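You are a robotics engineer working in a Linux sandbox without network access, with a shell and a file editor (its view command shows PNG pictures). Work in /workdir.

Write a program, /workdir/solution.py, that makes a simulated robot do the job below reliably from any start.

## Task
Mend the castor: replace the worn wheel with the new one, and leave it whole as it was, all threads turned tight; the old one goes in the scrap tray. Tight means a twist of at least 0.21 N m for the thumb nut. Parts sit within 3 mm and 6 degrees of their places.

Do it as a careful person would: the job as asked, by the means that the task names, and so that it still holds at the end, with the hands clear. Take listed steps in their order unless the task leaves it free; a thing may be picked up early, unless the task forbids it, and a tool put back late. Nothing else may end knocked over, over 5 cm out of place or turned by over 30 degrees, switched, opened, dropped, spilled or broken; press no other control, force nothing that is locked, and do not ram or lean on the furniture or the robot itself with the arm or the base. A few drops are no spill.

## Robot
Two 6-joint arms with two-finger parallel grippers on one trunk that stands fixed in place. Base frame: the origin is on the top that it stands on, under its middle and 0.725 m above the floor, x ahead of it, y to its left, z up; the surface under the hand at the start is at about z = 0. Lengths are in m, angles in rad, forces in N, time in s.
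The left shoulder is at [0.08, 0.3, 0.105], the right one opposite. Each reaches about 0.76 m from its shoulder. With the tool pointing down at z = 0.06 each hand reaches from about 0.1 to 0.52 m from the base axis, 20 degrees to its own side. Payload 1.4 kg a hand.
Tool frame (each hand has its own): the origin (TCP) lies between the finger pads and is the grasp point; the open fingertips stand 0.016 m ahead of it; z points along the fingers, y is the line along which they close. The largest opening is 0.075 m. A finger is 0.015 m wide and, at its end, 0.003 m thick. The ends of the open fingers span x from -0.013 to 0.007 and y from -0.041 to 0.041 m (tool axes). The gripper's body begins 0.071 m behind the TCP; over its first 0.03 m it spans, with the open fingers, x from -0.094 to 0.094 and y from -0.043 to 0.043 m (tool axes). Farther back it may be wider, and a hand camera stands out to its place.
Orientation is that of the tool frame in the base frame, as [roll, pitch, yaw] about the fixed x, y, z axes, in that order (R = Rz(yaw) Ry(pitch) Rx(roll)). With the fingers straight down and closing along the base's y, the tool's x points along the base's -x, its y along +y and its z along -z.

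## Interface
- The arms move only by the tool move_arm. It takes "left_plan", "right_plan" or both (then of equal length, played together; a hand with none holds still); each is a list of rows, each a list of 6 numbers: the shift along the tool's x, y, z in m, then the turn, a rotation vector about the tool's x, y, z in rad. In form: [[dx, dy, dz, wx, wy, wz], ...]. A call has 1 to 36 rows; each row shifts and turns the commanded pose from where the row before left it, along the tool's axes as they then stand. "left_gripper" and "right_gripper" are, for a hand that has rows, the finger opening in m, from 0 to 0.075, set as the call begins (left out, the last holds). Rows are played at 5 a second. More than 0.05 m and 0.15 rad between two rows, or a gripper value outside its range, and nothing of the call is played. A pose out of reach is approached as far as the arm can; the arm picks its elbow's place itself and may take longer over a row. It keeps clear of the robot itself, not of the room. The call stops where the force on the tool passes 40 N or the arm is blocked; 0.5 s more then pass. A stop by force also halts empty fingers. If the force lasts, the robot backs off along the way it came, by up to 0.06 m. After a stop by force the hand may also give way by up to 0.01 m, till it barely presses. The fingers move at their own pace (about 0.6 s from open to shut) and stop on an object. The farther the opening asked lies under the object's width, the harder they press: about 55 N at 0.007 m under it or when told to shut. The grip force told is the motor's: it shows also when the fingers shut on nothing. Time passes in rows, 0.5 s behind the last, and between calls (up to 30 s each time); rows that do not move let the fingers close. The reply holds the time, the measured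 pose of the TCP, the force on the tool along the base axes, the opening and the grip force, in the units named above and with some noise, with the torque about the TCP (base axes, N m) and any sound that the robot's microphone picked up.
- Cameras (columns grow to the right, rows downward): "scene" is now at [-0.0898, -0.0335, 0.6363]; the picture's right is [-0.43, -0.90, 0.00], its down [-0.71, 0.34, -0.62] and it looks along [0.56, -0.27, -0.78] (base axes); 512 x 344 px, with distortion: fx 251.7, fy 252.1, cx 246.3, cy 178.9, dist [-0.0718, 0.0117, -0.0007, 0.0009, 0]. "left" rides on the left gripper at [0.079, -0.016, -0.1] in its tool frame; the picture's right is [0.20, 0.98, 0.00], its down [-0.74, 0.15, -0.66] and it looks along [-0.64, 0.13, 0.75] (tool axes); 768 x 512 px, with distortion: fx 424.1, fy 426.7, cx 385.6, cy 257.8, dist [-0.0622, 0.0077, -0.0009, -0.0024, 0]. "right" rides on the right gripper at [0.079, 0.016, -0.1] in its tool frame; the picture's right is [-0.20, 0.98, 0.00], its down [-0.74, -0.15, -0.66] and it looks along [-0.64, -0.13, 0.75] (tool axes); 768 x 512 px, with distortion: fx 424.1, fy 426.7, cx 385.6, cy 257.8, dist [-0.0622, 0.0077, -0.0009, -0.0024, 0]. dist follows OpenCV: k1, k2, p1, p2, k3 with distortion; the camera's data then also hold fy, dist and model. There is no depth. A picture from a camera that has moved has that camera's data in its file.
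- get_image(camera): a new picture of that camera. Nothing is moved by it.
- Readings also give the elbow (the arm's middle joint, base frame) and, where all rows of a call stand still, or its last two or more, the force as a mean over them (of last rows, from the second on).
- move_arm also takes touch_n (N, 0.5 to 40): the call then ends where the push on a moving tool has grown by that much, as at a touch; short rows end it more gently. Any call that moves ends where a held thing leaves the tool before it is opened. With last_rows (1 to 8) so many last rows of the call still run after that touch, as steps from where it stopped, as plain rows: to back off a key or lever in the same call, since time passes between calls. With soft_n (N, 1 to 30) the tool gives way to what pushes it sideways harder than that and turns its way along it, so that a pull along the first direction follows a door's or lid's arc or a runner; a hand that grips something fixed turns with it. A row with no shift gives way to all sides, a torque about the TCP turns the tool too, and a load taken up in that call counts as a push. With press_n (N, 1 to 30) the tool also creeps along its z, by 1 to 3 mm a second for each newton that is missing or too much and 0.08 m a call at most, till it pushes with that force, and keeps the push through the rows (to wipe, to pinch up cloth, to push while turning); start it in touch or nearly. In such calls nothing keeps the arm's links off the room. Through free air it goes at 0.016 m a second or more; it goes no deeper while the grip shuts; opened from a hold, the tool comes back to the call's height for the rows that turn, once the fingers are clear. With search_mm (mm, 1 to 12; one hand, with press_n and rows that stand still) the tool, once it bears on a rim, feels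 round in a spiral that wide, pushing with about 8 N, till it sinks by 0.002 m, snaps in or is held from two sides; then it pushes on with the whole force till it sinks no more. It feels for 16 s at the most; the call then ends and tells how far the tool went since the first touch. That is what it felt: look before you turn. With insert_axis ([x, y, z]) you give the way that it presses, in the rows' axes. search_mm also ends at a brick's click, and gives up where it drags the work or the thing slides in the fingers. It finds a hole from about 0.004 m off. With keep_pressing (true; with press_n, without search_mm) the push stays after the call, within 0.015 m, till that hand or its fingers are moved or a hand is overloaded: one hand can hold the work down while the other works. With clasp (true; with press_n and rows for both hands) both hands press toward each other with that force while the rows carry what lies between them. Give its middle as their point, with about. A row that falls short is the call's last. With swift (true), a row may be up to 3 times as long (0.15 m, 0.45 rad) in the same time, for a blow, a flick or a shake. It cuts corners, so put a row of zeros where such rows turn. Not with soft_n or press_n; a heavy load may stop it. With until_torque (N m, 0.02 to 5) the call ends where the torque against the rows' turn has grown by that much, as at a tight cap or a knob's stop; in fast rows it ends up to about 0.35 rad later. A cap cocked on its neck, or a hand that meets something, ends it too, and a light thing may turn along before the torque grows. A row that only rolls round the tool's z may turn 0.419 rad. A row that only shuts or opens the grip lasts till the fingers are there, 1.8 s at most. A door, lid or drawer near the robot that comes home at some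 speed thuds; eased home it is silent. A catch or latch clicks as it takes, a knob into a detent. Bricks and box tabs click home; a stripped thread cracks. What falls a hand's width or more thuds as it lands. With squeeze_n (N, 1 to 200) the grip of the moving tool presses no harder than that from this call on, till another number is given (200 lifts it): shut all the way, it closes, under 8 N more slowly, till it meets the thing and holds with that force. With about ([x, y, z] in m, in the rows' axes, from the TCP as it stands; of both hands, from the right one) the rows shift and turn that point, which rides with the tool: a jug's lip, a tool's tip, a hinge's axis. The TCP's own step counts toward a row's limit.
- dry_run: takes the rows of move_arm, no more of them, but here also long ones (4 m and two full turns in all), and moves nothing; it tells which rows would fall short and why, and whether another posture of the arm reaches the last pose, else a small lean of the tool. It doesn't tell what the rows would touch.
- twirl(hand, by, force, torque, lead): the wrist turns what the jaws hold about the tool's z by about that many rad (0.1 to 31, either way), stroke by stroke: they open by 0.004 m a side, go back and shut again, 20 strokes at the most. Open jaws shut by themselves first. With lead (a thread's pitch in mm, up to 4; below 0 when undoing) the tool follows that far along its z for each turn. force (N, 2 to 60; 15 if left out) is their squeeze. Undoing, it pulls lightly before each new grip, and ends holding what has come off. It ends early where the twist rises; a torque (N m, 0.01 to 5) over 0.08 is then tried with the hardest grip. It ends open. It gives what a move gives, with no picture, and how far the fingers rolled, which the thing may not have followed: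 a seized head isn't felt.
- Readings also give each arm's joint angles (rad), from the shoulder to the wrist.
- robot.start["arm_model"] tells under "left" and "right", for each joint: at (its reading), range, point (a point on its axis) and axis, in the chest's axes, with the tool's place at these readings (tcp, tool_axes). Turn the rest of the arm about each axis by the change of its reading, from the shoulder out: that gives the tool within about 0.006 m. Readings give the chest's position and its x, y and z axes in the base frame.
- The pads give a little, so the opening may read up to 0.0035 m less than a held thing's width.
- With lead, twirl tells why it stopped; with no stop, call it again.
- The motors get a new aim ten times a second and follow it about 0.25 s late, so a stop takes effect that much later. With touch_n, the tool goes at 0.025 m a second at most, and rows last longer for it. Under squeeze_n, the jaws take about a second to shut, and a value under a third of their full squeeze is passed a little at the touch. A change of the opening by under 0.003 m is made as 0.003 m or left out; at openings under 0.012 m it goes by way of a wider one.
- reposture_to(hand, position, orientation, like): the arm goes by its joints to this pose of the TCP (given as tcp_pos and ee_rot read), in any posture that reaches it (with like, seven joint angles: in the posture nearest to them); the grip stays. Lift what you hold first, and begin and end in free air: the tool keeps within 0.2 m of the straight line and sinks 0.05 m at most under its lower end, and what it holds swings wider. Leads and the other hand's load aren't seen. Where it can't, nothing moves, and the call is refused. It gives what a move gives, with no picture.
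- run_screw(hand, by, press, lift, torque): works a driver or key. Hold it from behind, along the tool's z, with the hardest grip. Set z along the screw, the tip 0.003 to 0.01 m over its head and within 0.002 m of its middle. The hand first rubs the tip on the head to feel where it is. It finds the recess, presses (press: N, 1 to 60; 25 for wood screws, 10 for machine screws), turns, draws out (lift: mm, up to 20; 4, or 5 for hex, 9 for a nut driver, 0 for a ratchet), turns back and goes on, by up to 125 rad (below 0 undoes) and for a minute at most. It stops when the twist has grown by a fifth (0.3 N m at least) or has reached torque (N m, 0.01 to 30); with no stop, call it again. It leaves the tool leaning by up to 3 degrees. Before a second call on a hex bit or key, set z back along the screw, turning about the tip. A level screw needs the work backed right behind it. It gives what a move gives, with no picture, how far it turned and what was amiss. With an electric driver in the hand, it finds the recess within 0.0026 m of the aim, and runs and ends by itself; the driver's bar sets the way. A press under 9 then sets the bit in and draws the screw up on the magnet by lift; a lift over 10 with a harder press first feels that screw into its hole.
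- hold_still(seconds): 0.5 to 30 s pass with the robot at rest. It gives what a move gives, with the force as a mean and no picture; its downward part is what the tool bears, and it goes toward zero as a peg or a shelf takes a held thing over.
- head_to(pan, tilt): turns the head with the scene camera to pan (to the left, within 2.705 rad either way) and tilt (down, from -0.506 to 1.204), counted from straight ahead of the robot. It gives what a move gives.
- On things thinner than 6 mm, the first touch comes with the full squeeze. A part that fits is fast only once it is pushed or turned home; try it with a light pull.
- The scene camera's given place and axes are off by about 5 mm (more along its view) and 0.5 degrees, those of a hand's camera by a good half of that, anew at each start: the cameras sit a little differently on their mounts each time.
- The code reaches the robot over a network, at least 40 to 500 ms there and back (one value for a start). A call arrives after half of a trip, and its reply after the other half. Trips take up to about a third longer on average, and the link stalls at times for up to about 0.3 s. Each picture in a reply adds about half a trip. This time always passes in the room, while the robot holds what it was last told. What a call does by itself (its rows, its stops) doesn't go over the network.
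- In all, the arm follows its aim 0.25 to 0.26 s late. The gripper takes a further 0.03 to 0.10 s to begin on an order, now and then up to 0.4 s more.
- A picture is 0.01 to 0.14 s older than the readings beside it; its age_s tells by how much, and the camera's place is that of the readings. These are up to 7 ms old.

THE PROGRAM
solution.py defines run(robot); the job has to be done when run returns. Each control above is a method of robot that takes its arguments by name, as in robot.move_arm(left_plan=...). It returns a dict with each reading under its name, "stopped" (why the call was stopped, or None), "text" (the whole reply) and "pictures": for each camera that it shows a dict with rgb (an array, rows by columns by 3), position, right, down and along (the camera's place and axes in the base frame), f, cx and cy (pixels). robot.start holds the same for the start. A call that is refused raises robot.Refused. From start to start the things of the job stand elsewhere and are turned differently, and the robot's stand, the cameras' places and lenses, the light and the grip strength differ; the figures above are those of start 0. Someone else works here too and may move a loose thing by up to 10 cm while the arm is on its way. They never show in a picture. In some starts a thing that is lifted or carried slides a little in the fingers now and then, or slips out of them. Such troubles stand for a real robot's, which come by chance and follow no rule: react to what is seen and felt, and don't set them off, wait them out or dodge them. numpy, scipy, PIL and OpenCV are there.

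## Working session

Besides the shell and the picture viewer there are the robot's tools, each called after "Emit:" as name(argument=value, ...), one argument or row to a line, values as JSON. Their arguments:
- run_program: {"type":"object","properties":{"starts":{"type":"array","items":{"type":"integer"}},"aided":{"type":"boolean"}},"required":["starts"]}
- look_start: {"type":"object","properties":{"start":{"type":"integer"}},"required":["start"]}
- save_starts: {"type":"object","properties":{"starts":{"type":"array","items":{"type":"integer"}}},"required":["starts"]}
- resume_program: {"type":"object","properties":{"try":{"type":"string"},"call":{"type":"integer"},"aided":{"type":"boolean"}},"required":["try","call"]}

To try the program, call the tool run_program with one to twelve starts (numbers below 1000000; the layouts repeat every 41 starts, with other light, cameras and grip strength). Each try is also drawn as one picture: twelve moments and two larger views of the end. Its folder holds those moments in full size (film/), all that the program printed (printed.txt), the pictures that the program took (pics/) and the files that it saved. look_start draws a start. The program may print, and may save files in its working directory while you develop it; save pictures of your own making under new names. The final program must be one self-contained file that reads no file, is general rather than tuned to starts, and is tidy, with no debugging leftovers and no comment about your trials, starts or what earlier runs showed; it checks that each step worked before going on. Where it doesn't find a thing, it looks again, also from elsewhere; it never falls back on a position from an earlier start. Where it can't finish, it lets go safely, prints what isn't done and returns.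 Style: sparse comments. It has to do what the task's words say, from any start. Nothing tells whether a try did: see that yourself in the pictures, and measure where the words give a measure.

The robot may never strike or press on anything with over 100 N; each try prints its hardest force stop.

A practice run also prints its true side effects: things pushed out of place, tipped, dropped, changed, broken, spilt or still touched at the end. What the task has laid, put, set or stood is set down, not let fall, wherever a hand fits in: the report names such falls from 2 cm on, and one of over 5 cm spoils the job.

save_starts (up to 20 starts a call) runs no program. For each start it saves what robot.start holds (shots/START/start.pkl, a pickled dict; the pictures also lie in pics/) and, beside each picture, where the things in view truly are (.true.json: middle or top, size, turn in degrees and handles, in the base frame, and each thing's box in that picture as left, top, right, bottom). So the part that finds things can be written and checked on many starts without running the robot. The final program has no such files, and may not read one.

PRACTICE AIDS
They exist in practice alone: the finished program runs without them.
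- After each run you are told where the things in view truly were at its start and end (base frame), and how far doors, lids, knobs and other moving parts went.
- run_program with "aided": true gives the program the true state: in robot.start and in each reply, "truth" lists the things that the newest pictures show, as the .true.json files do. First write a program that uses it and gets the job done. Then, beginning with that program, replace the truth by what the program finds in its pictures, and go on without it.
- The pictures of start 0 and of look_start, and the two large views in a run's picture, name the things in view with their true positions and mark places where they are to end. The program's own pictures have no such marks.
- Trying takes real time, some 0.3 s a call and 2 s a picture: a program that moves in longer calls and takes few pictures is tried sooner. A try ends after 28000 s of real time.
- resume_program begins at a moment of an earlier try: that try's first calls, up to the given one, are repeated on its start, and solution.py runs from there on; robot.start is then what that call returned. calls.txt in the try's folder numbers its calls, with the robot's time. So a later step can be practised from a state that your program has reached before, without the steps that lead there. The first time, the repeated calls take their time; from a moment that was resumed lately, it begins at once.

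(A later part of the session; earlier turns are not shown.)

Emit:
run_program(
  starts=[38,6,24,1],
  aided=true,
)

```text
start 38: the program ran to its end; ended at 1388 s after 620 calls; force stops 0; side effects: none; picture: runs/027_start38/film.png
truly, at the start (base frame, m): new wheel middle [0.204, 0.343, 0.031], turned -175.0 degrees; side plate middle [0.25, -0.109, 0.099], turned -90.0 degrees; thumb nut middle [0.25, -0.153, 0.111], turned -90.0 degrees; thumb nut middle [0.25, -0.065, 0.111], turned -90.0 degrees; yellow axle cap middle [0.25, -0.065, 0.126], turned -90.0 degrees; worn wheel middle [0.25, -0.065, 0.059], turned -90.0 degrees; scrap tray top [0.26, -0.4, 0.013], turned -90.0 degrees; castor leaflet middle [0.505, -0.166, 0.133], turned -90.0 degrees; scrap tray middle [0.26, -0.4, 0.023], turned -90.0 degrees; castor fork in its holder middle [0.25, -0.128, 0.068], turned -90.0 degrees; repair board middle [0.27, -0.065, 0.005], turned -90.0 degrees; yut throwing stick middle [0.38, 0.632, 0.046], turned -90.0 degrees; yut throwing stick middle [0.38, 0.664, 0.046], turned -90.0 degrees; game tray middle [0.38, 0.68, 0.05], turned -180.0 degrees; yut throwing stick middle [0.38, 0.696, 0.046], turned -90.0 degrees; yut throwing stick middle [0.38, 0.728, 0.046], turned -90.0 degrees
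truly, at the end (base frame, m): new wheel middle [0.244, 0.239, 0.031], turned 92.0 degrees; white spacer middle [0.338, 0.056, 0.015], turned -150.0 degrees; side plate middle [0.231, 0.115, 0.014], turned -171.0 degrees; thumb nut middle [0.286, 0.054, 0.016], turned 32.0 degrees; thumb nut middle [0.214, 0.054, 0.016], turned 76.0 degrees; yellow axle cap middle [0.122, -0.106, 0.008], turned -129.0 degrees; worn wheel middle [0.259, -0.401, 0.035], turned -170.0 degrees; scrap tray top [0.26, -0.4, 0.013], turned -90.0 degrees; scrap tray middle [0.26, -0.4, 0.023], turned -90.0 degrees; castor fork in its holder middle [0.25, -0.128, 0.068], turned -90.0 degrees; repair board middle [0.27, -0.065, 0.005], turned -90.0 degrees; castor leaflet middle [0.505, -0.166, 0.133], turned -90.0 degrees; ginger sweet carton back flap middle [0.315, -0.695, 0.215], turned to 106.0 degrees (shut 0.0, open 108.0); yut throwing stick middle [0.38, 0.632, 0.046], turned -90.0 degrees; yut throwing stick middle [0.38, 0.664, 0.046], turned -90.0 degrees; game tray middle [0.38, 0.68, 0.05], turned -180.0 degrees
truly, parts that move: ginger sweet carton back flap turns from 0 (shut) to 108 (open) degrees: 106 at the start, 106 to 106 on the way, 106 at the end; ginger sweet carton left flap turns from 0 (shut) to 108 (open) degrees: 100 at the start, 100 to 100 on the way, 100 at the end
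 wheel 0.51/218 at [ -5.  308.6   7.9] tilt [ 2.5 -0.5] hd 77.0
  search   new wheel 0.51/216 at [ -5.1 308.6   8.2] tilt [ 2.5 -0.6] hd 88.6
L112 l t1315 sc 0.86/122 inn [ 0.3  0.3 -0.8] 0.8 tcp [-79.1 331.8 171.2]
  loc   new wheel NOT FOUND
L113 l t1318 sc 0.97/49 inn [-0.6  0.8 -0.2] 0.9 tcp [ -4.6 409.2 178.2]
  loc   new wheel NOT FOUND
  search   new wheel NOT FOUND
L114 l t1327 sc 0.77/165 inn [-2.2  3.  -1.7] 1.4 tcp [-118.4  263.9  173.9]
  loc   new wheel NOT FOUND
  search   new wheel NOT FOUND
Trying again: the left arm cannot reach [0.17 0.42 0.18].
RECOVER new wheel
SAVED r115 1326.9
     truth new wheel [ -6. 304.  31.] 92.0 0
     truth worn wheel [   9. -336.   35.] -170.0 0
  lift None -> [-120.9  266.6  201.8] F [0.4 0.2 1.5]
L115 l t1340 sc 0.69/324 inn [-0.2 -5.5 -3.6] 0.5 tcp [ -7.    7.8 175. ]
  proud new wheel None 0.18/77
L116 l t1346 sc 0.84/134 inn [ 0.6  0.6 -0.7] 0.7 tcp [-89.2 333.4 167.4]
  loc   new wheel NOT FOUND
  search   new wheel NOT FOUND
L117 l t1354 sc 0.88/103 inn [ 0.   1.7 -1. ] 0.5 tcp [  0.9 296.7 178.1]
  loc   new wheel 0.50/210 at [ -4.3 308.9   8.3] tilt [ 2.2 -0.9] hd 94.0
  search   new wheel 0.49/205 at [ -4.3 308.8   8.3] tilt [ 2.2 -0.8] hd 95.2
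Trying again: the left arm cannot reach [0.21 0.25 0.18].
RECOVER new wheel
SAVED r118 1354.2
     truth new wheel [ -6. 304.  31.] 92.0 0
     truth worn wheel [   9. -336.   35.] -170.0 0
  lift None -> [ -2.8 296.7 207. ] F [1.  0.5 2.1]
L118 l t1368 sc 0.71/343 inn [-2.9 -4.  -3.1] 0.5 tcp [-12.3  10.4 175.2]
  proud new wheel None 0.17/77
Trying again: the left arm cannot reach [0.21 0.25 0.18].
RECOVER new wheel
SAVED r119 1368.1
     truth new wheel [ -6. 304.  31.] 92.0 0
     truth worn wheel [   9. -336.   35.] -170.0 0
  lift None -> [-13.4  10.8 204.3] F [-0.7  1.8 -3. ]
L119 l t1373 sc 0.70/336 inn [-0.8  0.  -0.3] 0.3 tcp [ -8.2  14.2 179.4]
  proud new wheel None 0.19/81
Trying again: the left arm cannot reach [0.21 0.25 0.18].
RECOVER new wheel
SAVED r120 1373.4
     truth new wheel [ -6. 304.  31.] 92.0 0
     truth worn wheel [   9. -336.   35.] -170.0 0
  lift None -> [ -9.6  15.4 207.4] F [ 0.8 -2.2 -0.1]
L120 l t1379 sc 0.71/341 inn [ 0.2 -0.5  0. ] 0.1 tcp [ -6.9  13.4 178. ]
  proud new wheel None 0.18/80
Trying again: the left arm cannot reach [0.21 0.25 0.18].
Stopped: the new wheel failed too often. Not done: fit the new wheel, fit the spacer, fit the side plate, fit the rear nut, fit the axle nut, fit the cap, check the worn wheel.

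start 6: the program ran to its end; ended at 1138 s after 746 calls; force stops 0; side effects: none; picture: runs/027_start6/film.png
truly, at the start (base frame, m): new wheel middle [0.283, 0.561, 0.028], turned 88.0 degrees; side plate middle [0.3, 0.041, 0.099], turned -90.0 degrees; thumb nut middle [0.3, -0.003, 0.111], turned -90.0 degrees; thumb nut middle [0.3, 0.085, 0.111], turned -90.0 degrees; yellow axle cap middle [0.3, 0.085, 0.126], turned -90.0 degrees; worn wheel middle [0.3, 0.085, 0.059], turned -90.0 degrees; scrap tray top [0.31, -0.25, 0.013], turned -90.0 degrees; scrap tray middle [0.31, -0.25, 0.023], turned -90.0 degrees; repair board middle [0.32, 0.085, 0.005], turned -90.0 degrees; ginger sweet carton back flap middle [0.365, -0.545, 0.215], turned to 106.0 degrees (shut 0.0, open 108.0); castor leaflet middle [0.572, 0.074, 0.133], turned -89.0 degrees; castor fork in its holder middle [0.3, 0.022, 0.068], turned -90.0 degrees; ginger sweet carton middle [0.365, -0.68, 0.125], turned 0.0 degrees; ginger sweet bag middle [0.364, -0.682, 0.132], turned 0.0 degrees; ginger sweet carton left flap middle [0.274, -0.68, 0.216], turned to 100.0 degrees (shut 0.0, open 108.0); mackerel tin middle [0.67, -0.65, 0.115], turned -10.0 degrees
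truly, at the end (base frame, m): new wheel middle [0.301, 0.085, 0.059], turned 2.0 degrees; side plate middle [0.3, 0.041, 0.099], turned -90.0 degrees; thumb nut middle [0.3, -0.003, 0.111], turned 34.0 degrees; thumb nut middle [0.3, 0.085, 0.111], turned 78.0 degrees; yellow axle cap middle [0.3, 0.085, 0.127], turned -145.0 degrees; worn wheel middle [0.31, -0.251, 0.035], turned -147.0 degrees; scrap tray top [0.31, -0.25, 0.013], turned -90.0 degrees; scrap tray middle [0.31, -0.25, 0.023], turned -90.0 degrees; ginger sweet carton back flap middle [0.365, -0.545, 0.215], turned to 106.0 degrees (shut 0.0, open 108.0); repair board middle [0.32, 0.085, 0.005], turned -90.0 degrees; ginger sweet carton left flap middle [0.274, -0.68, 0.216], turned to 100.0 degrees (shut 0.0, open 108.0); ginger sweet bag middle [0.364, -0.682, 0.132], turned 0.0 degrees; ginger sweet carton middle [0.365, -0.68, 0.125], turned 0.0 degrees; castor fork in its holder middle [0.3, 0.023, 0.068], turned -90.0 degrees; ginger sweet carton right flap middle [0.454, -0.68, 0.216], turned to 98.0 degrees (shut 0.0, open 108.0)
truly, parts that move: ginger sweet carton back flap turns from 0 (shut) to 108 (open) degrees: 106 at the start, 106 to 106 on the way, 106 at the end; ginger sweet carton left flap turns from 0 (shut) to 108 (open) degrees: 100 at the start, 100 to 100 on the way, 100 at the end; ginger sweet carton right flap turns from 0 (shut) to 108 (open) degrees: 98 at the start, 98 to 98 on the way, 98 at the end
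9]
   ! stopped in row 13 (left hand): the torque grew by the amount asked; the commanded pose is now the measured one []
   ! stopped in row 6 (left hand): the torque grew by the amount asked; the commanded pose is now the measured one []
  lift None -> [  0.5   0.7 145.3] F [-1.9  2.7 -1.6]
L87 l t1077 sc 0.61/512 inn [ 0.8 -0.3  0.4] 0.3 tcp [  1.3   0.4 145.6]
  proud axle nut 0.6 0.86/57
     truth thumb nut [  0. -89. 111.] 34.0 0
     truth thumb nut [  0.  -1. 111.] 78.0 0
STEP 11 fit cap t1077 real 894 cpu 88
SAVED s11 1077.0
PLAN cap left lean 6.0 at [-18.7 121.4   8.5] yaw 0.0
L88 l t1082 sc 0.73/105 inn [-0.2 -0.6 -0.2] 0.2 tcp [-21.3 122.1  50.6]
  loc   cap 0.92/43 at [-18.  121.9   7.8] tilt [ 0.2 -0.3] hd -83.4
L89 l t1084 sc 0.73/51 inn [-0.5 -0.1  0.3] 0.1 tcp [-19.5 122.8  32.2]
  loc   cap 0.78/36 at [-18.6 121.6   7.7] tilt [ 0.1 -0.3] hd -83.0
L90 l t1087 sc 0.73/47 inn [ 0.1 -0.5  0.1] 0.2 tcp [-20.9 121.2  25.1]
  loc   cap 0.72/33 at [-19.  120.3   8.5] tilt [-0.5 -0.5] hd -83.1
  picked gap 16.8 off [-0.8 -0.6 16.5]
L91 l t1090 sc 0.65/49 inn [ 0.2 -0.4  0.3] 0.1 tcp [-20.9 121.4  25.1] | cap 0.71/16 off [-0.8 -0.1 16.2] at [-18.6 120.4   9. ] tilt [-0.5  0. ]
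  lift None -> [-18.4 120.4  27.2] F [-0.6 -0.8 -2.7]
L92 l t1096 sc 0.59/494 inn [0.5 0.1 0.3] 0.3 tcp [ -1.8   2.1 159.9] | cap 0.88/21 off [-2.5  0.4 19.1] at [  1.7  -0.5 141.1] tilt [ 1.8 -1.7]
  lower True -> [ -0.3  -0.5 131.2] F [ 3.2 -2.1  1.3]
L93 l t1101 sc 0.61/491 inn [0.7 1.  0.4] 0.3 tcp [ -3.6   3.6 150.2] | cap 0.82/18 off [-2.6  0.4 19.2] at [  0.4   0.4 131.5] tilt [0.1 0. ]
  lower True -> [  0.4   0.2 125.2] F [ 2.6 -2.9  6.5]
  lower True -> [ -0.1  -0.3 125. ] F [ 2.6 -1.7  9.2]
  lower False -> [  0.7   0.6 124.7] F [ 2.1 -2.3 11.3]
  lift None -> [ -1.1   1.9 160.6] F [-3.6  2.2 -1.9]
L94 l t1126 sc 0.58/480 inn [-0.7  0.   0.1] 0.1 tcp [ -1.8   1.9 160.7]
  proud cap 1.3 0.81/37
     truth yellow axle cap [  0.  -1. 127.] -145.0 0
STEP 12 check worn wheel t1126 real 940 cpu 92
SAVED s12 1126.1
L95 r t1132 sc 0.58/98 inn [ 1.4 -0.2 -0.7] 0.7 tcp [ -28.  -343.   177.7]
  loc   worn wheel 0.83/471 at [   4.2 -338.4    9.1] tilt [0.3 0.1] hd 15.0
L96 r t1134 sc 0.57/96 inn [ 0.6 -1.2  0.1] 0.4 tcp [ -26.  -343.1  178.9]
  loc   scrap tray 0.96/91 at [   4.3 -336.4    1.5] tilt [0.1 0.3] hd 89.7
     truth new wheel [ 1. -1. 59.] 2.0 0
     truth worn wheel [  10. -337.   35.] -147.0 0
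The castor has its new wheel, and the worn one is in the scrap tray.

start 24: the program ran to its end; ended at 1760 s after 1035 calls; force stops 0; side effects: none; picture: runs/027_start24/film.png
truly, at the start (base frame, m): new wheel middle [0.263, 0.031, 0.031], turned 98.0 degrees; side plate middle [0.3, -0.159, 0.099], turned -90.0 degrees; thumb nut middle [0.3, -0.203, 0.111], turned -90.0 degrees; thumb nut middle [0.3, -0.115, 0.111], turned -90.0 degrees; yellow axle cap middle [0.3, -0.115, 0.126], turned -90.0 degrees; worn wheel middle [0.3, -0.115, 0.059], turned -90.0 degrees; castor fork in its holder middle [0.3, -0.178, 0.068], turned -90.0 degrees; scrap tray middle [0.31, -0.45, 0.023], turned -90.0 degrees; repair board middle [0.32, -0.115, 0.005], turned -90.0 degrees; castor leaflet middle [0.608, -0.172, 0.133], turned -83.0 degrees; yut throwing stick middle [0.43, 0.582, 0.046], turned -90.0 degrees; yut throwing stick middle [0.43, 0.614, 0.046], turned -90.0 degrees; game tray middle [0.43, 0.63, 0.05], turned -180.0 degrees; new year envelope middle [0.65, 0.65, 0.036], its own corners [[0.597, 0.564, 0.035], [0.687, 0.556, 0.035], [0.703, 0.736, 0.035], [0.613, 0.744, 0.035]], 100% lying open
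truly, at the end (base frame, m): new wheel middle [0.302, -0.115, 0.059], turned 66.0 degrees; white spacer middle [0.302, -0.115, 0.087], turned -102.0 degrees; side plate middle [0.301, -0.159, 0.099], turned -90.0 degrees; thumb nut middle [0.301, -0.203, 0.111], turned 11.0 degrees; thumb nut middle [0.302, -0.115, 0.111], turned 39.0 degrees; yellow axle cap middle [0.171, -0.115, 0.008], turned -128.0 degrees; worn wheel middle [0.309, -0.45, 0.035], turned -162.0 degrees; scrap tray top [0.311, -0.45, 0.013], turned -90.0 degrees; scrap tray middle [0.311, -0.45, 0.023], turned -90.0 degrees; castor fork in its holder middle [0.301, -0.178, 0.068], turned -90.0 degrees; repair board middle [0.321, -0.115, 0.005], turned -90.0 degrees; yut throwing stick middle [0.43, 0.614, 0.046], turned -90.0 degrees; game tray middle [0.43, 0.63, 0.05], turned -180.0 degrees; yut throwing stick middle [0.43, 0.646, 0.046], turned -90.0 degrees; yut throwing stick middle [0.43, 0.678, 0.046], turned -90.0 degrees; castor leaflet middle [0.608, -0.172, 0.133], turned -83.0 degrees
truly, parts that move: ginger sweet carton back flap turns from 0 (shut) to 108 (open) degrees: 106 at the start, 106 to 106 on the way, 106 at the end
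/459 inn [-0.1  0.2  0.1] 0.4 tcp [ -2.8  -3.5 181.6]
  proud cap None 0.24/11
L185 r t1700 sc 0.65/445 inn [-1.8  0.4 -0.4] 0.1 tcp [-148.4  -31.   179.6]
  loc   cap 0.92/42 at [-130.8    0.4   -1.8] tilt [ 0.3 -0.6] hd 15.6
     truth yellow axle cap [-130.    0.    8.] -128.0 0
PLAN cap right lean 3.0 at [-130.8    0.4   -1.8] yaw -60.0
L186 r t1706 sc 0.71/76 inn [ 1.  -0.7  0.8] 0.2 tcp [-130.6   -1.4   42.4]
  loc   cap 0.87/40 at [-128.8    0.    -0.6] tilt [ 0.  -0.4] hd 15.5
L187 r t1709 sc 0.78/51 inn [0.2 0.  0.1] 0.1 tcp [-129.7   -1.8   24. ]
  loc   cap 0.88/40 at [-129.1   -0.1   -0.1] tilt [0.4 0.3] hd 15.6
PLAN cap right lean 3.0 at [-129.1   -0.1   -0.1] yaw -60.0
L188 r t1714 sc 0.70/73 inn [ 0.   0.  -0.2] 0.1 tcp [-130.6   -0.9   43.4]
  loc   cap 0.85/39 at [-129.     0.    -0.8] tilt [0.2 0.2] hd 15.6
L189 r t1717 sc 0.74/49 inn [ 0.3 -0.1  0.3] 0.0 tcp [-129.5   -0.8   23.8]
  loc   cap 0.87/40 at [-129.1    0.    -0.1] tilt [0.3 0.8] hd 15.6
PLAN cap right lean 3.0 at [-129.1    0.    -0.1] yaw -60.0
L190 r t1722 sc 0.69/74 inn [-0.1  0.  -0.3] 0.0 tcp [-130.3    0.1   43.1]
  loc   cap 0.84/38 at [-128.9    0.    -1.2] tilt [0.1 0. ] hd 15.4
L191 r t1725 sc 0.75/48 inn [ 0.1 -0.1  0. ] 0.1 tcp [-129.3   -0.5   22.8]
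  loc   cap 0.91/42 at [-128.4   -0.6   -0.4] tilt [0.3 0.3] hd 15.5
PLAN cap right lean 3.0 at [-128.4   -0.6   -0.4] yaw -60.0
L192 r t1730 sc 0.69/76 inn [-0.5 -0.1 -0.2] 0.1 tcp [-129.6   -1.6   43. ]
  loc   cap 0.85/39 at [-128.7   -0.6   -1.4] tilt [0.  0.2] hd 15.6
L193 r t1733 sc 0.78/51 inn [0.9 0.3 0.7] 0.2 tcp [-128.9   -1.7   23.1]
  loc   cap 0.88/40 at [-129.    -0.1    0.2] tilt [0.3 0.6] hd 15.5
PLAN cap right lean 3.0 at [-129.    -0.1    0.2] yaw -60.0
L194 r t1738 sc 0.72/77 inn [-0.7 -0.3 -0.8] 0.2 tcp [-130.6   -2.    42.6]
  loc   cap 0.83/38 at [-128.9   -0.1   -0.9] tilt [0.1 0.3] hd 15.5
L195 r t1741 sc 0.77/51 inn [0.6 0.1 0.6] 0.1 tcp [-129.1   -1.4   23.3]
  loc   cap 0.88/40 at [-128.5   -0.4   -0.5] tilt [0.4 0.6] hd 15.5
PLAN cap right lean 3.0 at [-128.5   -0.4   -0.5] yaw -60.0
L196 r t1746 sc 0.74/80 inn [-0.4  0.2 -0.8] 0.1 tcp [-129.9   -1.3   42.3]
  loc   cap 0.81/37 at [-128.5   -0.4   -1.8] tilt [0.2 0.6] hd 15.4
L197 r t1749 sc 0.77/49 inn [ 0.3 -0.1  0.4] 0.0 tcp [-128.3   -1.4   22.6]
  loc   cap 0.88/40 at [-128.3   -0.6   -0.7] tilt [0.3 0.8] hd 15.4
Trying again: the cap could not be gripped.
Stopped: the cap failed too often. Not done: fit the cap, check the worn wheel.

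start 1: the program ran to its end; ended at 1405 s after 749 calls; force stops 0; side effects: none; picture: runs/027_start1/film.png
truly, at the start (base frame, m): new wheel middle [0.235, 0.388, 0.031], turned -81.0 degrees; side plate middle [0.25, -0.009, 0.099], turned -90.0 degrees; thumb nut middle [0.25, -0.053, 0.111], turned -90.0 degrees; thumb nut middle [0.25, 0.035, 0.111], turned -90.0 degrees; yellow axle cap middle [0.25, 0.035, 0.126], turned -90.0 degrees; worn wheel middle [0.25, 0.035, 0.059], turned -90.0 degrees; scrap tray top [0.26, -0.3, 0.013], turned -90.0 degrees; scrap tray middle [0.26, -0.3, 0.023], turned -90.0 degrees; castor leaflet middle [0.546, 0.115, 0.133], turned -91.0 degrees; castor fork in its holder middle [0.25, -0.028, 0.068], turned -90.0 degrees; repair board middle [0.27, 0.035, 0.005], turned -90.0 degrees; yut throwing stick middle [0.38, 0.732, 0.046], turned -90.0 degrees
truly, at the end (base frame, m): new wheel middle [0.25, 0.036, 0.059], turned 141.0 degrees; side plate middle [0.25, -0.008, 0.099], turned -90.0 degrees; thumb nut middle [0.25, -0.053, 0.111], turned 38.0 degrees; thumb nut middle [0.25, 0.035, 0.111], turned 38.0 degrees; yellow axle cap middle [0.25, 0.035, 0.126], turned -151.0 degrees; worn wheel middle [0.258, -0.305, 0.035], turned -150.0 degrees; scrap tray top [0.26, -0.3, 0.013], turned -90.0 degrees; scrap tray middle [0.26, -0.3, 0.023], turned -90.0 degrees; ginger sweet carton back flap middle [0.315, -0.595, 0.215], turned to 106.0 degrees (shut 0.0, open 108.0); castor fork in its holder middle [0.25, -0.027, 0.068], turned -90.0 degrees; repair board middle [0.27, 0.035, 0.005], turned -90.0 degrees; ginger sweet carton left flap middle [0.224, -0.73, 0.216], turned to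 100.0 degrees (shut 0.0, open 108.0); castor leaflet middle [0.546, 0.115, 0.133], turned -91.0 degrees; ginger sweet bag middle [0.314, -0.732, 0.132], turned 0.0 degrees; ginger sweet carton middle [0.315, -0.73, 0.125], turned 0.0 degrees; yut throwing stick middle [0.38, 0.732, 0.046], turned -90.0 degrees
truly, parts that move: ginger sweet carton back flap turns from 0 (shut) to 108 (open) degrees: 106 at the start, 106 to 106 on the way, 106 at the end; ginger sweet carton left flap turns from 0 (shut) to 108 (open) degrees: 100 at the start, 100 to 100 on the way, 100 at the end; ginger sweet carton right flap turns from 0 (shut) to 108 (open) degrees: 98 at the start, 98 to 98 on the way, 98 at the end
left hand): the torque grew by the amount asked; the commanded pose is now the measured one []
   ! stopped in row 11 (left hand): the torque grew by the amount asked; the commanded pose is now the measured one []
  lift None -> [ -1.3  -0.1 147.5] F [-2.2  5.1 -2.4]
L91 l t1326 sc 0.73/580 inn [ 1.2 -0.1 -0.5] 0.3 tcp [ -0.1  -0.2 147.1]
  proud axle nut 0.2 0.87/58
     truth thumb nut [  0. -89. 111.] 38.0 0
     truth thumb nut [  0.  -1. 111.] 38.0 0
STEP 11 fit cap t1326 real 1038 cpu 101
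SAVED s11 1325.9
PLAN cap left lean 6.0 at [-19.8 120.4   7.3] yaw 30.0
L92 l t1333 sc 0.43/66 inn [0. 0. 0.] 0.0 tcp [-23.5 119.9  51.2]
  loc   cap 0.95/44 at [-19.9 122.1   6.9] tilt [ 0.2 -0.2] hd -62.4
L93 l t1336 sc 0.61/43 inn [ 0.9 -2.1  0.4] 0.6 tcp [-22.7 119.5  32.4]
  loc   cap 0.91/42 at [-19.3 119.5   7.2] tilt [-0.1 -0.1] hd -68.8
L94 l t1340 sc 0.79/47 inn [-0.2 -0.1  0.4] 0.2 tcp [-20.9 119.7  25. ]
  loc   cap 0.87/40 at [-19.1 119.5   6.9] tilt [-0.3  0. ] hd -67.7
  picked gap 17.1 off [ 0.8 -0.3 17.6]
L95 l t1343 sc 0.78/48 inn [0.  0.5 0.2] 0.2 tcp [-20.1 120.5  24.7] | cap 0.93/23 off [ 0.3  0.  17. ] at [-18.6 120.3   7.7] tilt [-0.2  0.1]
  lift None -> [-19.4 119.5  27.1] F [ 1.  -0.2 -1. ]
L96 l t1352 sc 0.73/591 inn [-0.3 -0.2 -0.1] 0.2 tcp [ -1.9   1.8 159. ] | cap 0.80/19 off [-0.1  0.  17.7] at [ -0.7   0.4 141.3] tilt [ 0.5 -0.9]
  lower True -> [  0.1   0.3 130.7] F [ 2.9 -4.1  1.5]
L97 l t1359 sc 0.73/560 inn [0.2 0.3 0.2] 0.1 tcp [ -0.9   2.2 148.5] | cap 0.85/20 off [-0.3  0.1 18. ] at [  0.6   0.4 130.6] tilt [ 0.  -0.3]
  lower True -> [  0.2  -0.3 123.2] F [ 2.3 -4.6  1.4]
  lower True -> [ -0.2  -0.5 121.8] F [ 2.6 -4.5  2.4]
  lower False -> [ -0.6  -0.8 118.8] F [ 2.9 -3.5  9.8]
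   ! None ['heard: snap']
  lift None -> [ -4.    0.5 155.1] F [-2.9  4.8 -3. ]
L98 l t1387 sc 0.73/584 inn [0.5 0.5 0.4] 0.1 tcp [ -3.5   0.9 155.5]
  proud cap 0.0 0.89/41
     truth yellow axle cap [  0.  -1. 126.] -151.0 0
STEP 12 check worn wheel t1387 real 1090 cpu 105
SAVED s12 1387.3
L99 r t1396 sc 0.84/126 inn [ 0.7  0.3 -0.5] 0.4 tcp [ -57.  -341.7  174.3]
  loc   worn wheel 0.85/439 at [   9.5 -340.7   10.8] tilt [0.5 0.3] hd 3.3
L100 r t1399 sc 0.83/126 inn [0.  0.2 0.2] 0.2 tcp [ -57.2 -341.2  175.1]
  loc   scrap tray 0.86/91 at [  14.7 -335.7    3.5] tilt [-1.3  0.2] hd 90.5
     truth new wheel [ 0.  0. 59.] 141.0 0
     truth worn wheel [   8. -341.   35.] -150.0 0
The castor has its new wheel, and the worn one is in the scrap tray.
```

```bash
cd /workdir; for d in runs/027_*; do echo "== $d"; grep -E "^(STEP|Trying|Stopped|The |RECOVER|Traceback)|  ! " $d/printed.txt | cut -c1-220; done
```

```text
== runs/027_start1
STEP 0 remove cap t79 real 78 cpu 27
   ! None ['heard: pop']
STEP 1 remove axle nut t123 real 114 cpu 31
STEP 2 remove rear nut t295 real 252 cpu 38
STEP 3 remove side plate t470 real 376 cpu 44
STEP 4 remove spacer t520 real 410 cpu 48
STEP 5 scrap worn wheel t567 real 449 cpu 52
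STEP 6 fit new wheel t629 real 499 cpu 57
Trying again: the new wheel slipped out of the fingers.
RECOVER new wheel
STEP 7 fit spacer t751 real 599 cpu 70
STEP 8 fit side plate t818 real 645 cpu 74
Trying again: no hand can get at the side plate.
RECOVER side plate
STEP 9 fit rear nut t894 real 708 cpu 87
   ! stopped in row 15 (right hand): the torque grew by the amount asked; the commanded pose is now the measured one []
   ! stopped in row 5 (right hand): the torque grew by the amount asked; the commanded pose is now the measured one []
STEP 10 fit axle nut t1108 real 861 cpu 94
   ! stopped in row 13 (left hand): the torque grew by the amount asked; the commanded pose is now the measured one []
   ! stopped in row 11 (left hand): the torque grew by the amount asked; the commanded pose is now the measured one []
STEP 11 fit cap t1326 real 1038 cpu 101
   ! None ['heard: snap']
STEP 12 check worn wheel t1387 real 1090 cpu 105
The castor has its new wheel, and the worn one is in the scrap tray.
== runs/027_start24
STEP 0 remove cap t74 real 74 cpu 25
   ! None ['heard: pop']
STEP 1 remove axle nut t108 real 103 cpu 28
STEP 2 remove rear nut t273 real 237 cpu 34
STEP 3 remove side plate t439 real 360 cpu 40
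STEP 4 remove spacer t481 real 387 cpu 44
STEP 5 scrap worn wheel t526 real 421 cpu 50
STEP 6 fit new wheel t580 real 461 cpu 55
STEP 7 fit spacer t654 real 519 cpu 62
STEP 8 fit side plate t719 real 571 cpu 66
STEP 9 fit rear nut t822 real 649 cpu 86
   ! stopped in row 12 (right hand): the torque grew by the amount asked; the commanded pose is now the measured one []
   ! stopped in row 16 (right hand): the torque grew by the amount asked; the commanded pose is now the measured one []
STEP 10 fit axle nut t1034 real 802 cpu 94
   ! stopped in row 16 (right hand): the torque grew by the amount asked; the commanded pose is now the measured one []
   ! stopped in row 11 (right hand): the torque grew by the amount asked; the commanded pose is now the measured one []
STEP 11 fit cap t1241 real 968 cpu 101
Trying again: the cap could not be gripped.
RECOVER cap
Trying again: the cap could not be gripped.
RECOVER cap
Trying again: the cap could not be gripped.
RECOVER cap
Trying again: the cap could not be gripped.
RECOVER cap
Trying again: the cap could not be gripped.
RECOVER cap
Trying again: the cap could not be gripped.
RECOVER cap
Trying again: the cap could not be gripped.
RECOVER cap
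Trying again: the cap could not be gripped.
Stopped: the cap failed too often. Not done: fit the cap, check the worn wheel.
== runs/027_start38
STEP 0 remove cap t54 real 55 cpu 16
   ! None ['heard: pop']
STEP 1 remove axle nut t83 real 80 cpu 20
STEP 2 remove rear nut t224 real 200 cpu 26
STEP 3 remove side plate t366 real 318 cpu 33
STEP 4 remove spacer t398 real 345 cpu 38
STEP 5 scrap worn wheel t433 real 374 cpu 43
STEP 6 fit new wheel t478 real 409 cpu 48
Trying again: the new wheel could not be gripped.
RECOVER new wheel
Trying again: the new wheel could not be gripped.
RECOVER new wheel
Trying again: the left arm cannot reach [0.17 0.42 0.18].
RECOVER new wheel
Trying again: the left arm cannot reach [0.17 0.42 0.18].
RECOVER new wheel
Trying again: the left arm cannot reach [0.21 0.25 0.18].
RECOVER new wheel
Trying again: the left arm cannot reach [0.21 0.25 0.18].
RECOVER new wheel
Trying again: the left arm cannot reach [0.21 0.25 0.18].
RECOVER new wheel
Trying again: the left arm cannot reach [0.21 0.25 0.18].
Stopped: the new wheel failed too often. Not done: fit the new wheel, fit the spacer, fit the side plate, fit the rear nut, fit the axle nut, fit the cap, check the worn wheel.
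== runs/027_start6
STEP 0 remove cap t67 real 73 cpu 25
   ! None ['heard: pop']
STEP 1 remove axle nut t103 real 102 cpu 29
STEP 2 remove rear nut t252 real 221 cpu 35
STEP 3 remove side plate t400 real 335 cpu 40
STEP 4 remove spacer t439 real 362 cpu 45
STEP 5 scrap worn wheel t475 real 388 cpu 48
STEP 6 fit new wheel t524 real 427 cpu 55
STEP 7 fit spacer t587 real 487 cpu 62
STEP 8 fit side plate t638 real 532 cpu 66
STEP 9 fit rear nut t683 real 576 cpu 72
   ! stopped in row 15 (right hand): the torque grew by the amount asked; the commanded pose is now the measured one []
Trying again: the fingers missed the rear nut.
RECOVER rear nut
   ! stopped in row 2 (right hand): the torque grew by the amount asked; the commanded pose is now the measured one []
   ! stopped in row 5 (right hand): the torque grew by the amount asked; the commanded pose is now the measured one []
STEP 10 fit axle nut t889 real 738 cpu 81
   ! stopped in row 13 (left hand): the torque grew by the amount asked; the commanded pose is now the measured one []
   ! stopped in row 6 (left hand): the torque grew by the amount asked; the commanded pose is now the measured one []
STEP 11 fit cap t1077 real 894 cpu 88
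STEP 12 check worn wheel t1126 real 940 cpu 92
The castor has its new wheel, and the worn one is in the scrap tray.
```

```bash
cd /workdir; sed -n '/^STEP 6/,/^STEP 9/p' runs/027_start1/printed.txt | cut -c1-200
```

```text
STEP 6 fit new wheel t629 real 499 cpu 57
SAVED s6 629.1
PLAN new wheel left lean 12.0 at [-20.9 350.9   6.3] yaw 60.0
L43 l t640 sc 0.75/35 inn [0. 0. 0.] 0.0 tcp [-18.6 346.2  80.6]
  loc   new wheel 0.80/334 at [-20.1 352.9   5.2] tilt [ 1.6 -1.4] hd 93.4
L44 l t644 sc 0.39/16 inn [0. 0. 0.] 0.0 tcp [-17.9 348.   61.3]
  loc   new wheel 0.78/322 at [-20.1 353.1   4.8] tilt [ 1.7 -1.4] hd 97.8
L45 l t648 sc 0.33/12 inn [0. 0. 0.] 0.0 tcp [-19.1 349.8  52.7]
  loc   new wheel 0.83/336 at [-20.1 353.4   4.4] tilt [ 1.7 -1.4] hd 101.1
  picked gap 34.8 off [ 7.8  0.7 48.3]
L46 l t651 sc 0.67/18 inn [0. 0. 0.] 0.0 tcp [-18.2 349.7  53.2] | new wheel 0.83/329 off [ 7.8  0.4 48.5] at [-19.7 353.5   4.2] tilt [ 1.5 -1.5]
  lift None -> [-19.4 352.6  23.8] F [-0.6  0.9 -4.1]
Trying again: the new wheel slipped out of the fingers.
RECOVER new wheel
SAVED r47 657.2
     truth new wheel [-15. 353.  31.] -80.0 0
     truth worn wheel [   7. -340.   35.] -150.0 0
  lift None -> [-18.  347.6 234.5] F [-1.3 -0.6 -3.1]
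L47 l t667 sc 0.72/351 inn [-1.8 -1.5  0.3] 0.1 tcp [ -6.5   4.8 179.9]
  proud new wheel None 0.14/62
L48 l t673 sc 0.87/61 inn [ 0.4 -1.1  0.3] 0.4 tcp [-55.1 331.4 179.5]
  loc   new wheel 0.85/471 at [-15.9 354.    6.1] tilt [ 1.3 -1.2] hd -2.6
     truth new wheel [ -9. 354.  31.] -78.0 0
     truth worn wheel [   7. -340.   35.] -150.0 0
PLAN new wheel left lean 12.0 at [-15.9 354.    6.1] yaw 60.0
L49 l t680 sc 0.83/39 inn [0. 0. 0.] 0.0 tcp [-14.4 349.   79.2]
  loc   new wheel 0.79/334 at [-12.9 353.9   5.2] tilt [ 1.4 -1.4] hd -5.0
L50 l t683 sc 0.51/21 inn [0. 0. 0.] 0.0 tcp [-12.4 348.8  59.8]
  loc   new wheel 0.78/321 at [-13.1 353.    4.6] tilt [ 1.5 -1.5] hd -2.3
L51 l t687 sc 0.46/18 inn [0. 0. 0.] 0.0 tcp [-11.9 348.9  52.7]
  loc   new wheel 0.83/336 at [-13.4 353.5   4.7] tilt [ 1.6 -1.4] hd 1.5
  picked gap 34.5 off [ 6.8  0.8 47.8]
L52 l t690 sc 0.67/20 inn [0. 0. 0.] 0.0 tcp [-11.7 349.   52.8] | new wheel 0.84/330 off [ 6.8  0.7 48.4] at [-13.4 353.6   4.1] tilt [ 2.  -1.4]
  lift None -> [-14.  353.   22.5] F [-0.1  0.2 -4. ]
L53 l t702 sc 0.79/80 inn [-1.3 -0.3 -0.1] 0.4 tcp [ -3.6   2.3 190.5] | new wheel 0.89/350 off [ 6.8  0.7 48.5] at [ -1.6   0.  141.6] tilt [ 0.2 -0.4]
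  lower True -> [ -0.2   0.8 130.2] F [ 1.2 -3.6 -0.6]
L54 l t709 sc 0.75/91 inn [1.8 0.6 0.1] 0.3 tcp [ -0.4   3.5 179.2] | new wheel 0.89/349 off [ 6.8  0.7 48.5] at [  1.7   1.4 130.3] tilt [ 0.1 -0.6]
  lower True -> [ -0.1   0.6 121.9] F [ 2.3 -1.3 -0.1]
  lower True -> [-0.3  0.2 97.4] F [ 1.3 -1.2 -0.3]
  lower True -> [ 0.  -0.4 83.9] F [ 1.9 -3.4  0. ]
  lower True -> [-0.1 -0.9 42.6] F [-0.4  0.6  0.4]
  lower False -> [-0.6 -1.2 36.1] F [ 1.  -3.2 12.2]
  lift None -> [ -1.7   1.4 108. ] F [ 0.   0.3 -1. ]
L55 l t751 sc 0.85/507 inn [1.7 2.1 0. ] 0.1 tcp [  0.    3.5 108. ]
  proud new wheel 0.0 0.91/342
     truth new wheel [ 0. -1. 59.] 141.0 0
     truth worn wheel [   7. -341.   35.] -150.0 0
STEP 7 fit spacer t751 real 599 cpu 70
SAVED s7 750.6
PLAN spacer left lean 6.0 at [ -4.4 200.4   6.7] yaw 0.0
L56 l t759 sc 0.49/23 inn [0. 0. 0.] 0.0 tcp [ -6.6 201.3  47.3]
  loc   spacer 0.88/83 at [ -3.7 201.5   5.6] tilt [ 0.8 -0.4] hd -15.2
L57 l t762 sc 0.33/8 inn [0. 0. 0.] 0.0 tcp [ -5.8 202.5  30.4]
  loc   spacer 0.89/83 at [ -2.7 201.    4.4] tilt [ 0.7 -0.5] hd -13.4
L58 l t764 sc 0.42/8 inn [0. 0. 0.] 0.0 tcp [ -4.6 201.7  23.1]
  loc   spacer 0.87/81 at [ -3.  200.6   4.4] tilt [ 1.1 -0.7] hd -13.4
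  picked gap 20.4 off [-0.1 -0.2 17.8]
L59 l t768 sc 0.45/10 inn [0. 0. 0.] 0.0 tcp [ -4.5 201.1  22.1] | spacer 0.88/56 off [ 0.2  0.2 17.4] at [ -3.2 201.    4.8] tilt [ 1.1 -0.7]
  lift None -> [ -3.1 201.1  23.5] F [ 0.7 -0.7 -2.3]
L60 l t777 sc 0.84/573 inn [-1.9 -2.3 -0.4] 0.1 tcp [ -3.9  -1.4 159.1] | spacer 0.91/58 off [ 0.3  0.2 17.4] at [ -3.   -2.5 141.7] tilt [ 0.5 -0.1]
  lower True -> [ -0.3   0.4 131.9] F [ 2.4 -2.8  1.9]
L61 l t784 sc 0.84/557 inn [0.2 0.1 0. ] 0.1 tcp [ -1.1   1.6 149.3] | spacer 0.91/58 off [ 0.4  0.2 17.2] at [ -0.3   0.7 132.1] tilt [ 0.6 -0.5]
  lower True -> [  0.1  -0.2 123.7] F [ 0.9 -2.2  2. ]
  lower True -> [ 0.5 -0.4 99. ] F [ 0.9 -1.2  1. ]
  lower True -> [ 0.  -0.5 84.6] F [ 2.  -1.9  0.7]
  lower False -> [-0.7 -1.1 80.1] F [ 2.9 -3.3  8.8]
  lift None -> [ -2.4  -0.5 118.6] F [-1.2  0.5 -1.7]
L62 l t818 sc 0.81/549 inn [ 1.5  1.6 -0.1] 0.2 tcp [ -0.9   1.1 118.5]
  proud spacer 0.2 0.78/62
     truth white spacer [ 0. -1. 87.] -82.0 0
STEP 8 fit side plate t818 real 645 cpu 74
SAVED s8 818.2
Trying again: no hand can get at the side plate.
RECOVER side plate
SAVED r63 818.2
     truth side plate [ 71. 122.  14.] -58.0 0
  lift None -> [ -0.6   0.8 148.6] F [-2.3  3.1 -2.7]
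L63 l t832 sc 0.80/567 inn [-1.2 -1.  -0.9] 0.1 tcp [ -6.3 -38.  178.6]
  proud side plate None 0.21/21
L64 l t836 sc 0.85/509 inn [0.6 1.1 2.5] 0.6 tcp [ 37.4 137.5 181.6]
  loc   side plate 0.80/114 at [ 71.9 124.    6.5] tilt [-0.6  0.3] hd -57.4
     truth side plate [ 71. 122.  14.] -58.0 0
PLAN side plate left lean 9.0 at [ 71.9 124.    6.5] yaw -30.8
L65 l t842 sc 0.86/90 inn [ 2.1 -3.3 -0.1] 1.2 tcp [ 72.7 123.   46.1]
  loc   side plate 0.65/71 at [ 73.3 116.5   3.9] tilt [-1.3  1.6] hd -58.2
L66 l t846 sc 0.80/55 inn [ 1.3 -1.2  1.2] 0.5 tcp [ 72.9 118.2  29.3]
  loc   side plate 0.65/71 at [ 72.  115.8   7.3] tilt [-0.7  1. ] hd -58.9
L67 l t849 sc 0.81/55 inn [-0.1 -0.2  0.2] 0.1 tcp [ 71.  117.4  25.6]
  loc   side plate 0.64/73 at [ 71.8 116.2   7.6] tilt [-0.4  1.3] hd -58.8
  picked gap 33.3 off [ 1.6  0.3 18. ]
L68 l t852 sc 0.77/63 inn [ 0.3 -0.1  0. ] 0.1 tcp [ 70.9 117.4  25.6] | side plate 0.64/59 off [ 1.7  0.2 17.6] at [ 71.9 116.2   8. ] tilt [-0.6  0.9]
  lift None -> [ 72.2 116.3  26.4] F [ 0.8 -0.1 -1.9]
L69 l t861 sc 0.79/192 inn [ 1.7  1.4 -2.1] 0.8 tcp [  0.6 -40.9 157.7] | side plate 0.71/67 off [ 1.6  0.4 17.6] at [  0.9 -42.1 140. ] tilt [ 0.5 -0.4]
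  lower True -> [ -0.7 -44.6 130.5] F [ 3.  -3.6  2.3]
L70 l t867 sc 0.82/193 inn [ 1.5  0.9 -0.3] 0.2 tcp [  0.4 -42.5 147.8] | side plate 0.71/67 off [ 1.6  0.4 17.7] at [  0.8 -43.7 130.1] tilt [ 0.1 -0.3]
  lower True -> [  0.2 -44.6 123.2] F [ 3.  -3.3  1.8]
  lower True -> [  0.2 -44.4 110.2] F [ 2.6 -3.6  0.9]
  lower True -> [  0.2 -44.4  98.3] F [ 2.1 -3.3  0.5]
  lower False -> [  0.6 -44.4  93.1] F [ 2.6 -4.4  9.8]
  lift None -> [ -0.6 -43.7 131. ] F [-2.1  4.1 -2. ]
L71 l t894 sc 0.71/351 inn [-0.3  0.3 -0.1] 0.3 tcp [ -0.9 -43.4 130.9]
  proud side plate -1.6 0.75/58
     truth side plate [  0. -45.  99.] -90.0 0
STEP 9 fit rear nut t894 real 708 cpu 87
```

```bash
cd /workdir; sed -n '/^STEP 6/,$p' runs/027_start38/printed.txt | cut -c1-200 | head -70; echo ======; sed -n '/^STEP 0/,/^STEP 1/p;/^STEP 11/,/^RECOVER/p' runs/027_start24/printed.txt | cut -c1-200 | head -32
```

```text
STEP 6 fit new wheel t478 real 409 cpu 48
SAVED s6 478.2
PARK [ -0.9 300.    8.6] yaw 0.0
PLAN new wheel left lean 0.0 at [-49.9 407.3   9.8] yaw 60.0
L43 l t505 sc 0.45/17 inn [0. 0. 0.] 0.0 tcp [-49.7 405.5  82.2]
  loc   new wheel NOT FOUND
  search   new wheel NOT FOUND
L44 l t519 sc 0.79/43 inn [ 0.2 -0.2  0.1] 0.1 tcp [-47.  408.5 178.2]
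  loc   new wheel 0.57/245 at [-49.1 407.8   9. ] tilt [ 2.2 -0.2] hd 93.5
PARK [ -0.9 300.    8.6] yaw 0.0
PLAN new wheel left lean 0.0 at [-49.1 407.8   9. ] yaw -60.0
L45 l t536 sc 0.55/29 inn [0. 0. 0.] 0.0 tcp [-49.  407.9  81.4]
  loc   new wheel NOT FOUND
  search   new wheel NOT FOUND
L46 l t549 sc 0.78/42 inn [0.4 0.1 0.2] 0.2 tcp [-46.9 409.6 179. ]
  loc   new wheel 0.80/341 at [-48.6 407.6  11.3] tilt [ 1.2 -0.4] hd 83.3
PARK [ -0.9 300.    8.6] yaw 0.0
PLAN new wheel left lean 0.0 at [-48.6 407.6  11.3] yaw 60.0
L47 l t572 sc 0.58/23 inn [0. 0. 0.] 0.0 tcp [-49.  405.8  83.7]
  loc   new wheel NOT FOUND
  search   new wheel NOT FOUND
L48 l t585 sc 0.78/43 inn [ 0.  -0.8 -0.2] 0.3 tcp [-50.1 406.  177.8]
  loc   new wheel 0.58/242 at [-49.5 405.5  10.8] tilt [2.5 0.1] hd 79.2
PARK [ -0.9 300.    8.6] yaw 0.0
PLAN new wheel left lean 0.0 at [-49.5 405.5  10.8] yaw 60.0
L49 l t607 sc 0.60/23 inn [0. 0. 0.] 0.0 tcp [-48.4 404.2  82.5]
  loc   new wheel NOT FOUND
  search   new wheel NOT FOUND
L50 l t621 sc 0.82/44 inn [ 0.4 -0.5  0.1] 0.2 tcp [-45.5 406.  178.6]
  loc   new wheel 0.62/259 at [-48.2 405.3  11. ] tilt [ 1.7 -0.1] hd 87.1
PARK [ -0.9 300.    8.6] yaw 0.0
PLAN new wheel left lean 0.0 at [-48.2 405.3  11. ] yaw 60.0
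L51 l t644 sc 0.55/21 inn [0. 0. 0.] 0.0 tcp [-47.9 404.1  83.1]
  loc   new wheel NOT FOUND
  search   new wheel NOT FOUND
L52 l t657 sc 0.81/45 inn [ 0.3 -0.6  0.1] 0.2 tcp [-50.1 403.8 178.6]
  loc   new wheel 0.59/250 at [-47.7 405.2  11.3] tilt [ 1.8 -0.2] hd 92.4
PARK [ -0.9 300.    8.6] yaw 0.0
PLAN new wheel left lean 0.0 at [-47.7 405.2  11.3] yaw 60.0
L53 l t680 sc 0.49/18 inn [0. 0. 0.] 0.0 tcp [-47.6 403.1  82.9]
  loc   new wheel NOT FOUND
  search   new wheel NOT FOUND
L54 l t694 sc 0.83/46 inn [ 0.4 -0.4  0.2] 0.3 tcp [-48.4 403.5 179. ]
  loc   new wheel 0.60/255 at [-46.8 404.8  12.1] tilt [ 1.6 -0.3] hd 98.1
Trying again: the new wheel could not be gripped.
RECOVER new wheel
SAVED r55 696.2
     truth new wheel [-46. 408.  31.] -175.0 0
     truth worn wheel [   9. -336.   35.] -170.0 0
  lift None -> [-56.4 402.3 230.2] F [ 1.1 -0.8 -1.3]
L55 l t704 sc 0.72/343 inn [ 0.5  1.8 -0.6] 0.8 tcp [ -8.1  15.3 177.6]
  proud new wheel None 0.17/69
L56 l t710 sc 0.83/45 inn [-0.3  0.5  0.2] 0.3 tcp [-48.4 405.4 179.3]
  loc   new wheel 0.58/237 at [-50.3 404.4  11.2] tilt [2.4 0.2] hd 94.8
     truth new wheel [-46. 408.  31.] -175.0 0
     truth worn wheel [   9. -336.   35.] -170.0 0
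PARK [ -0.9 300.    8.6] yaw 0.0
PLAN new wheel left lean 0.0 at [-50.3 404.4  11.2] yaw 60.0
L57 l t732 sc 0.43/16 inn [0. 0. 0.] 0.0 tcp [-49.1 402.9  82.6]
  loc   new wheel NOT FOUND
  search   new wheel NOT FOUND
L58 l t746 sc 0.82/44 inn [0.1 0.  0.2] 0.2 tcp [-48.8 404.5 178.7]
  loc   new wheel 0.55/231 at [-50.4 404.1  11.2] tilt [2.9 0.3] hd 95.0
  search   new wheel 0.80/340 at [-48.9 405.   10.6] tilt [ 1.1 -0.6] hd 100.4
L59 l t748 sc 0.82/44 inn [ 0.2 -0.1  0.2] 0.1 tcp [-48.7 404.4 178.8]
  loc   new wheel 0.66/276 at [-49.1 404.6  12.1] tilt [ 1.2 -0.4] hd 94.3
PARK [ -0.9 300.    8.6] yaw 0.0
PLAN new wheel left lean 0.0 at [-49.1 404.6  12.1] yaw 60.0
L60 l t772 sc 0.37/14 inn [0. 0. 0.] 0.0 tcp [-48.6 402.8  84.4]
  loc   new wheel NOT FOUND
======
STEP 0 remove cap t74 real 74 cpu 25
SAVED s0 74.0
PARK [-146.  -20.    0.] yaw -60.0
PLAN cap right lean 3.0 at [  0.   0. 119.] yaw 0.0
L8 r t80 sc 0.78/527 inn [ 0.6 -0.4 -0.7] 0.1 tcp [ -0.4  -1.2 162.1]
L9 r t82 sc 0.74/488 inn [ 0.2 -0.8 -0.1] 0.1 tcp [ -0.9  -1.6 141.7]
  picked gap 17.0 off [-0.7  0.3 16.8]
L10 r t86 sc 0.74/441 inn [-0.1  0.4 -0.1] 0.1 tcp [ -1.   -0.8 135.6] | cap 0.90/21 off [-0.8 -0.2 17.5] at [  0.3   0.1 118.2] tilt [0.6 0.4]
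   ! None ['heard: pop']
  lift None -> [  0.3   0.4 139.6] F [-3.2 -1.7 -3.2]
PARK [-128.    0.    0.] yaw -60.0
L11 r t96 sc 0.77/57 inn [0.4 0.  0.3] 0.1 tcp [-130.6    0.3   36.5] | cap 0.94/22 off [-1.1 -0.1 17.5] at [-128.5    0.2   19.1] tilt [-0.2 -0.2]
  lower False -> [-128.1    0.     5. ] F [-1.8  0.7 13.2]
  lift None -> [-130.     0.7   46.8] F [-0.4  0.  -2.8]
L12 r t108 sc 0.68/74 inn [ 0.7  0.4 -0.2] 0.1 tcp [-129.4    1.1   46.6]
  loc   cap 0.83/38 at [-127.     0.5   -0.9] tilt [-0.2  0.2] hd -1.4
     truth yellow axle cap [-129.   -1.    8.] -128.0 0
STEP 1 remove axle nut t108 real 103 cpu 28
STEP 11 fit cap t1241 real 968 cpu 101
SAVED s11 1241.0
PLAN cap right lean 3.0 at [-127.     0.5   -0.9] yaw -60.0
L88 r t1247 sc 0.66/71 inn [ 1.2 -0.1  0.5] 0.2 tcp [-127.2    0.2   43.1]
  loc   cap 0.81/37 at [-126.5    0.4   -1.3] tilt [-0.2  0.2] hd -1.3
L89 r t1250 sc 0.80/52 inn [0.7 0.6 0. ] 0.2 tcp [-127.1    0.3   22.8]
  loc   cap 0.88/41 at [-126.4    0.9   -1.3] tilt [0.3 0.6] hd -1.4
PLAN cap right lean 3.0 at [-126.4    0.9   -1.3] yaw -60.0
L90 r t1256 sc 0.61/65 inn [-0.7  0.  -0.3] 0.1 tcp [-127.3   -0.7   41.5]
  loc   cap 0.84/38 at [-127.2    0.7   -2. ] tilt [-0.1  0.2] hd -1.4
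L91 r t1258 sc 0.82/53 inn [1.1 0.5 0.3] 0.2 tcp [-127.2   -0.3   22.4]
  loc   cap 0.88/40 at [-126.3    1.3   -1.4] tilt [0.3 0.4] hd -1.4
PLAN cap right lean 3.0 at [-126.3    1.3   -1.4] yaw -60.0
L92 r t1264 sc 0.61/65 inn [-0.8 -0.2 -0.2] 0.2 tcp [-126.7    0.2   41.6]
```

```bash
cd /workdir; python3 dev/w.py 27_38 3 0.8 - 1 43 44 46 47 27_24:12 27_24:89; sed -n '/^STEP 9/,/^STEP 10/p' runs/027_start6/printed.txt | cut -c1-200 | tail -22; grep -n "slip\|left the\|leaves" runs/027_start1/calls.txt | head; awk '$2>650 && $2<668' runs/027_start1/calls.txt | cut -c1-300
```

```text
L73 r t730 sc 0.63/459 inn [1.  0.6 0.1] 0.3 tcp [  0.2 -87.3 135.2]
   ! stopped in row 15 (right hand): the torque grew by the amount asked; the commanded pose is now the measured one []
Trying again: the fingers missed the rear nut.
RECOVER rear nut
SAVED r74 861.5
     truth thumb nut [  0. -88. 118.] 54.0 0
     truth thumb nut [-146.   41.    7.] 81.0 0
  lift None -> [  0.9 -86.6 148.5] F [-0.7 -1.7 -1.9]
L74 r t868 sc 0.63/456 inn [-2.4  0.4 -0.2] 0.4 tcp [-10.1 -95.4 177.8]
  proud rear nut 0.0 0.81/54
     truth thumb nut [  0. -89. 111.] 42.0 0
     truth thumb nut [-146.   40.    7.] 81.0 0
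L75 r t870 sc 0.61/460 inn [ 1.1 -0.7  0.5] 0.1 tcp [ -1.8 -89.  146.6]
L76 r t872 sc 0.61/443 inn [ 0.7 -1.  -1. ] 0.1 tcp [ -1.  -89.7 126.8]
   ! stopped in row 2 (right hand): the torque grew by the amount asked; the commanded pose is now the measured one []
   ! stopped in row 5 (right hand): the torque grew by the amount asked; the commanded pose is now the measured one []
  lift None -> [ -1.1 -86.9 145. ] F [1.8 2.5 1.1]
L77 r t889 sc 0.60/455 inn [0.5 0.1 0.4] 0.1 tcp [ -0.6 -86.7 145.4]
  proud rear nut -0.1 0.66/43
     truth thumb nut [  0. -89. 111.] 34.0 0
     truth thumb nut [-146.   40.    7.] 81.0 0
STEP 10 fit axle nut t889 real 738 cpu 81
339 651.0 s move_arm
340 651.4 s get_image
341 654.6 s move_arm
342 657.2 s move_arm
343 658.8 s move_arm
344 661.0 s move_arm
345 665.6 s move_arm
346 666.7 s move_arm
347 667.2 s get_image
```

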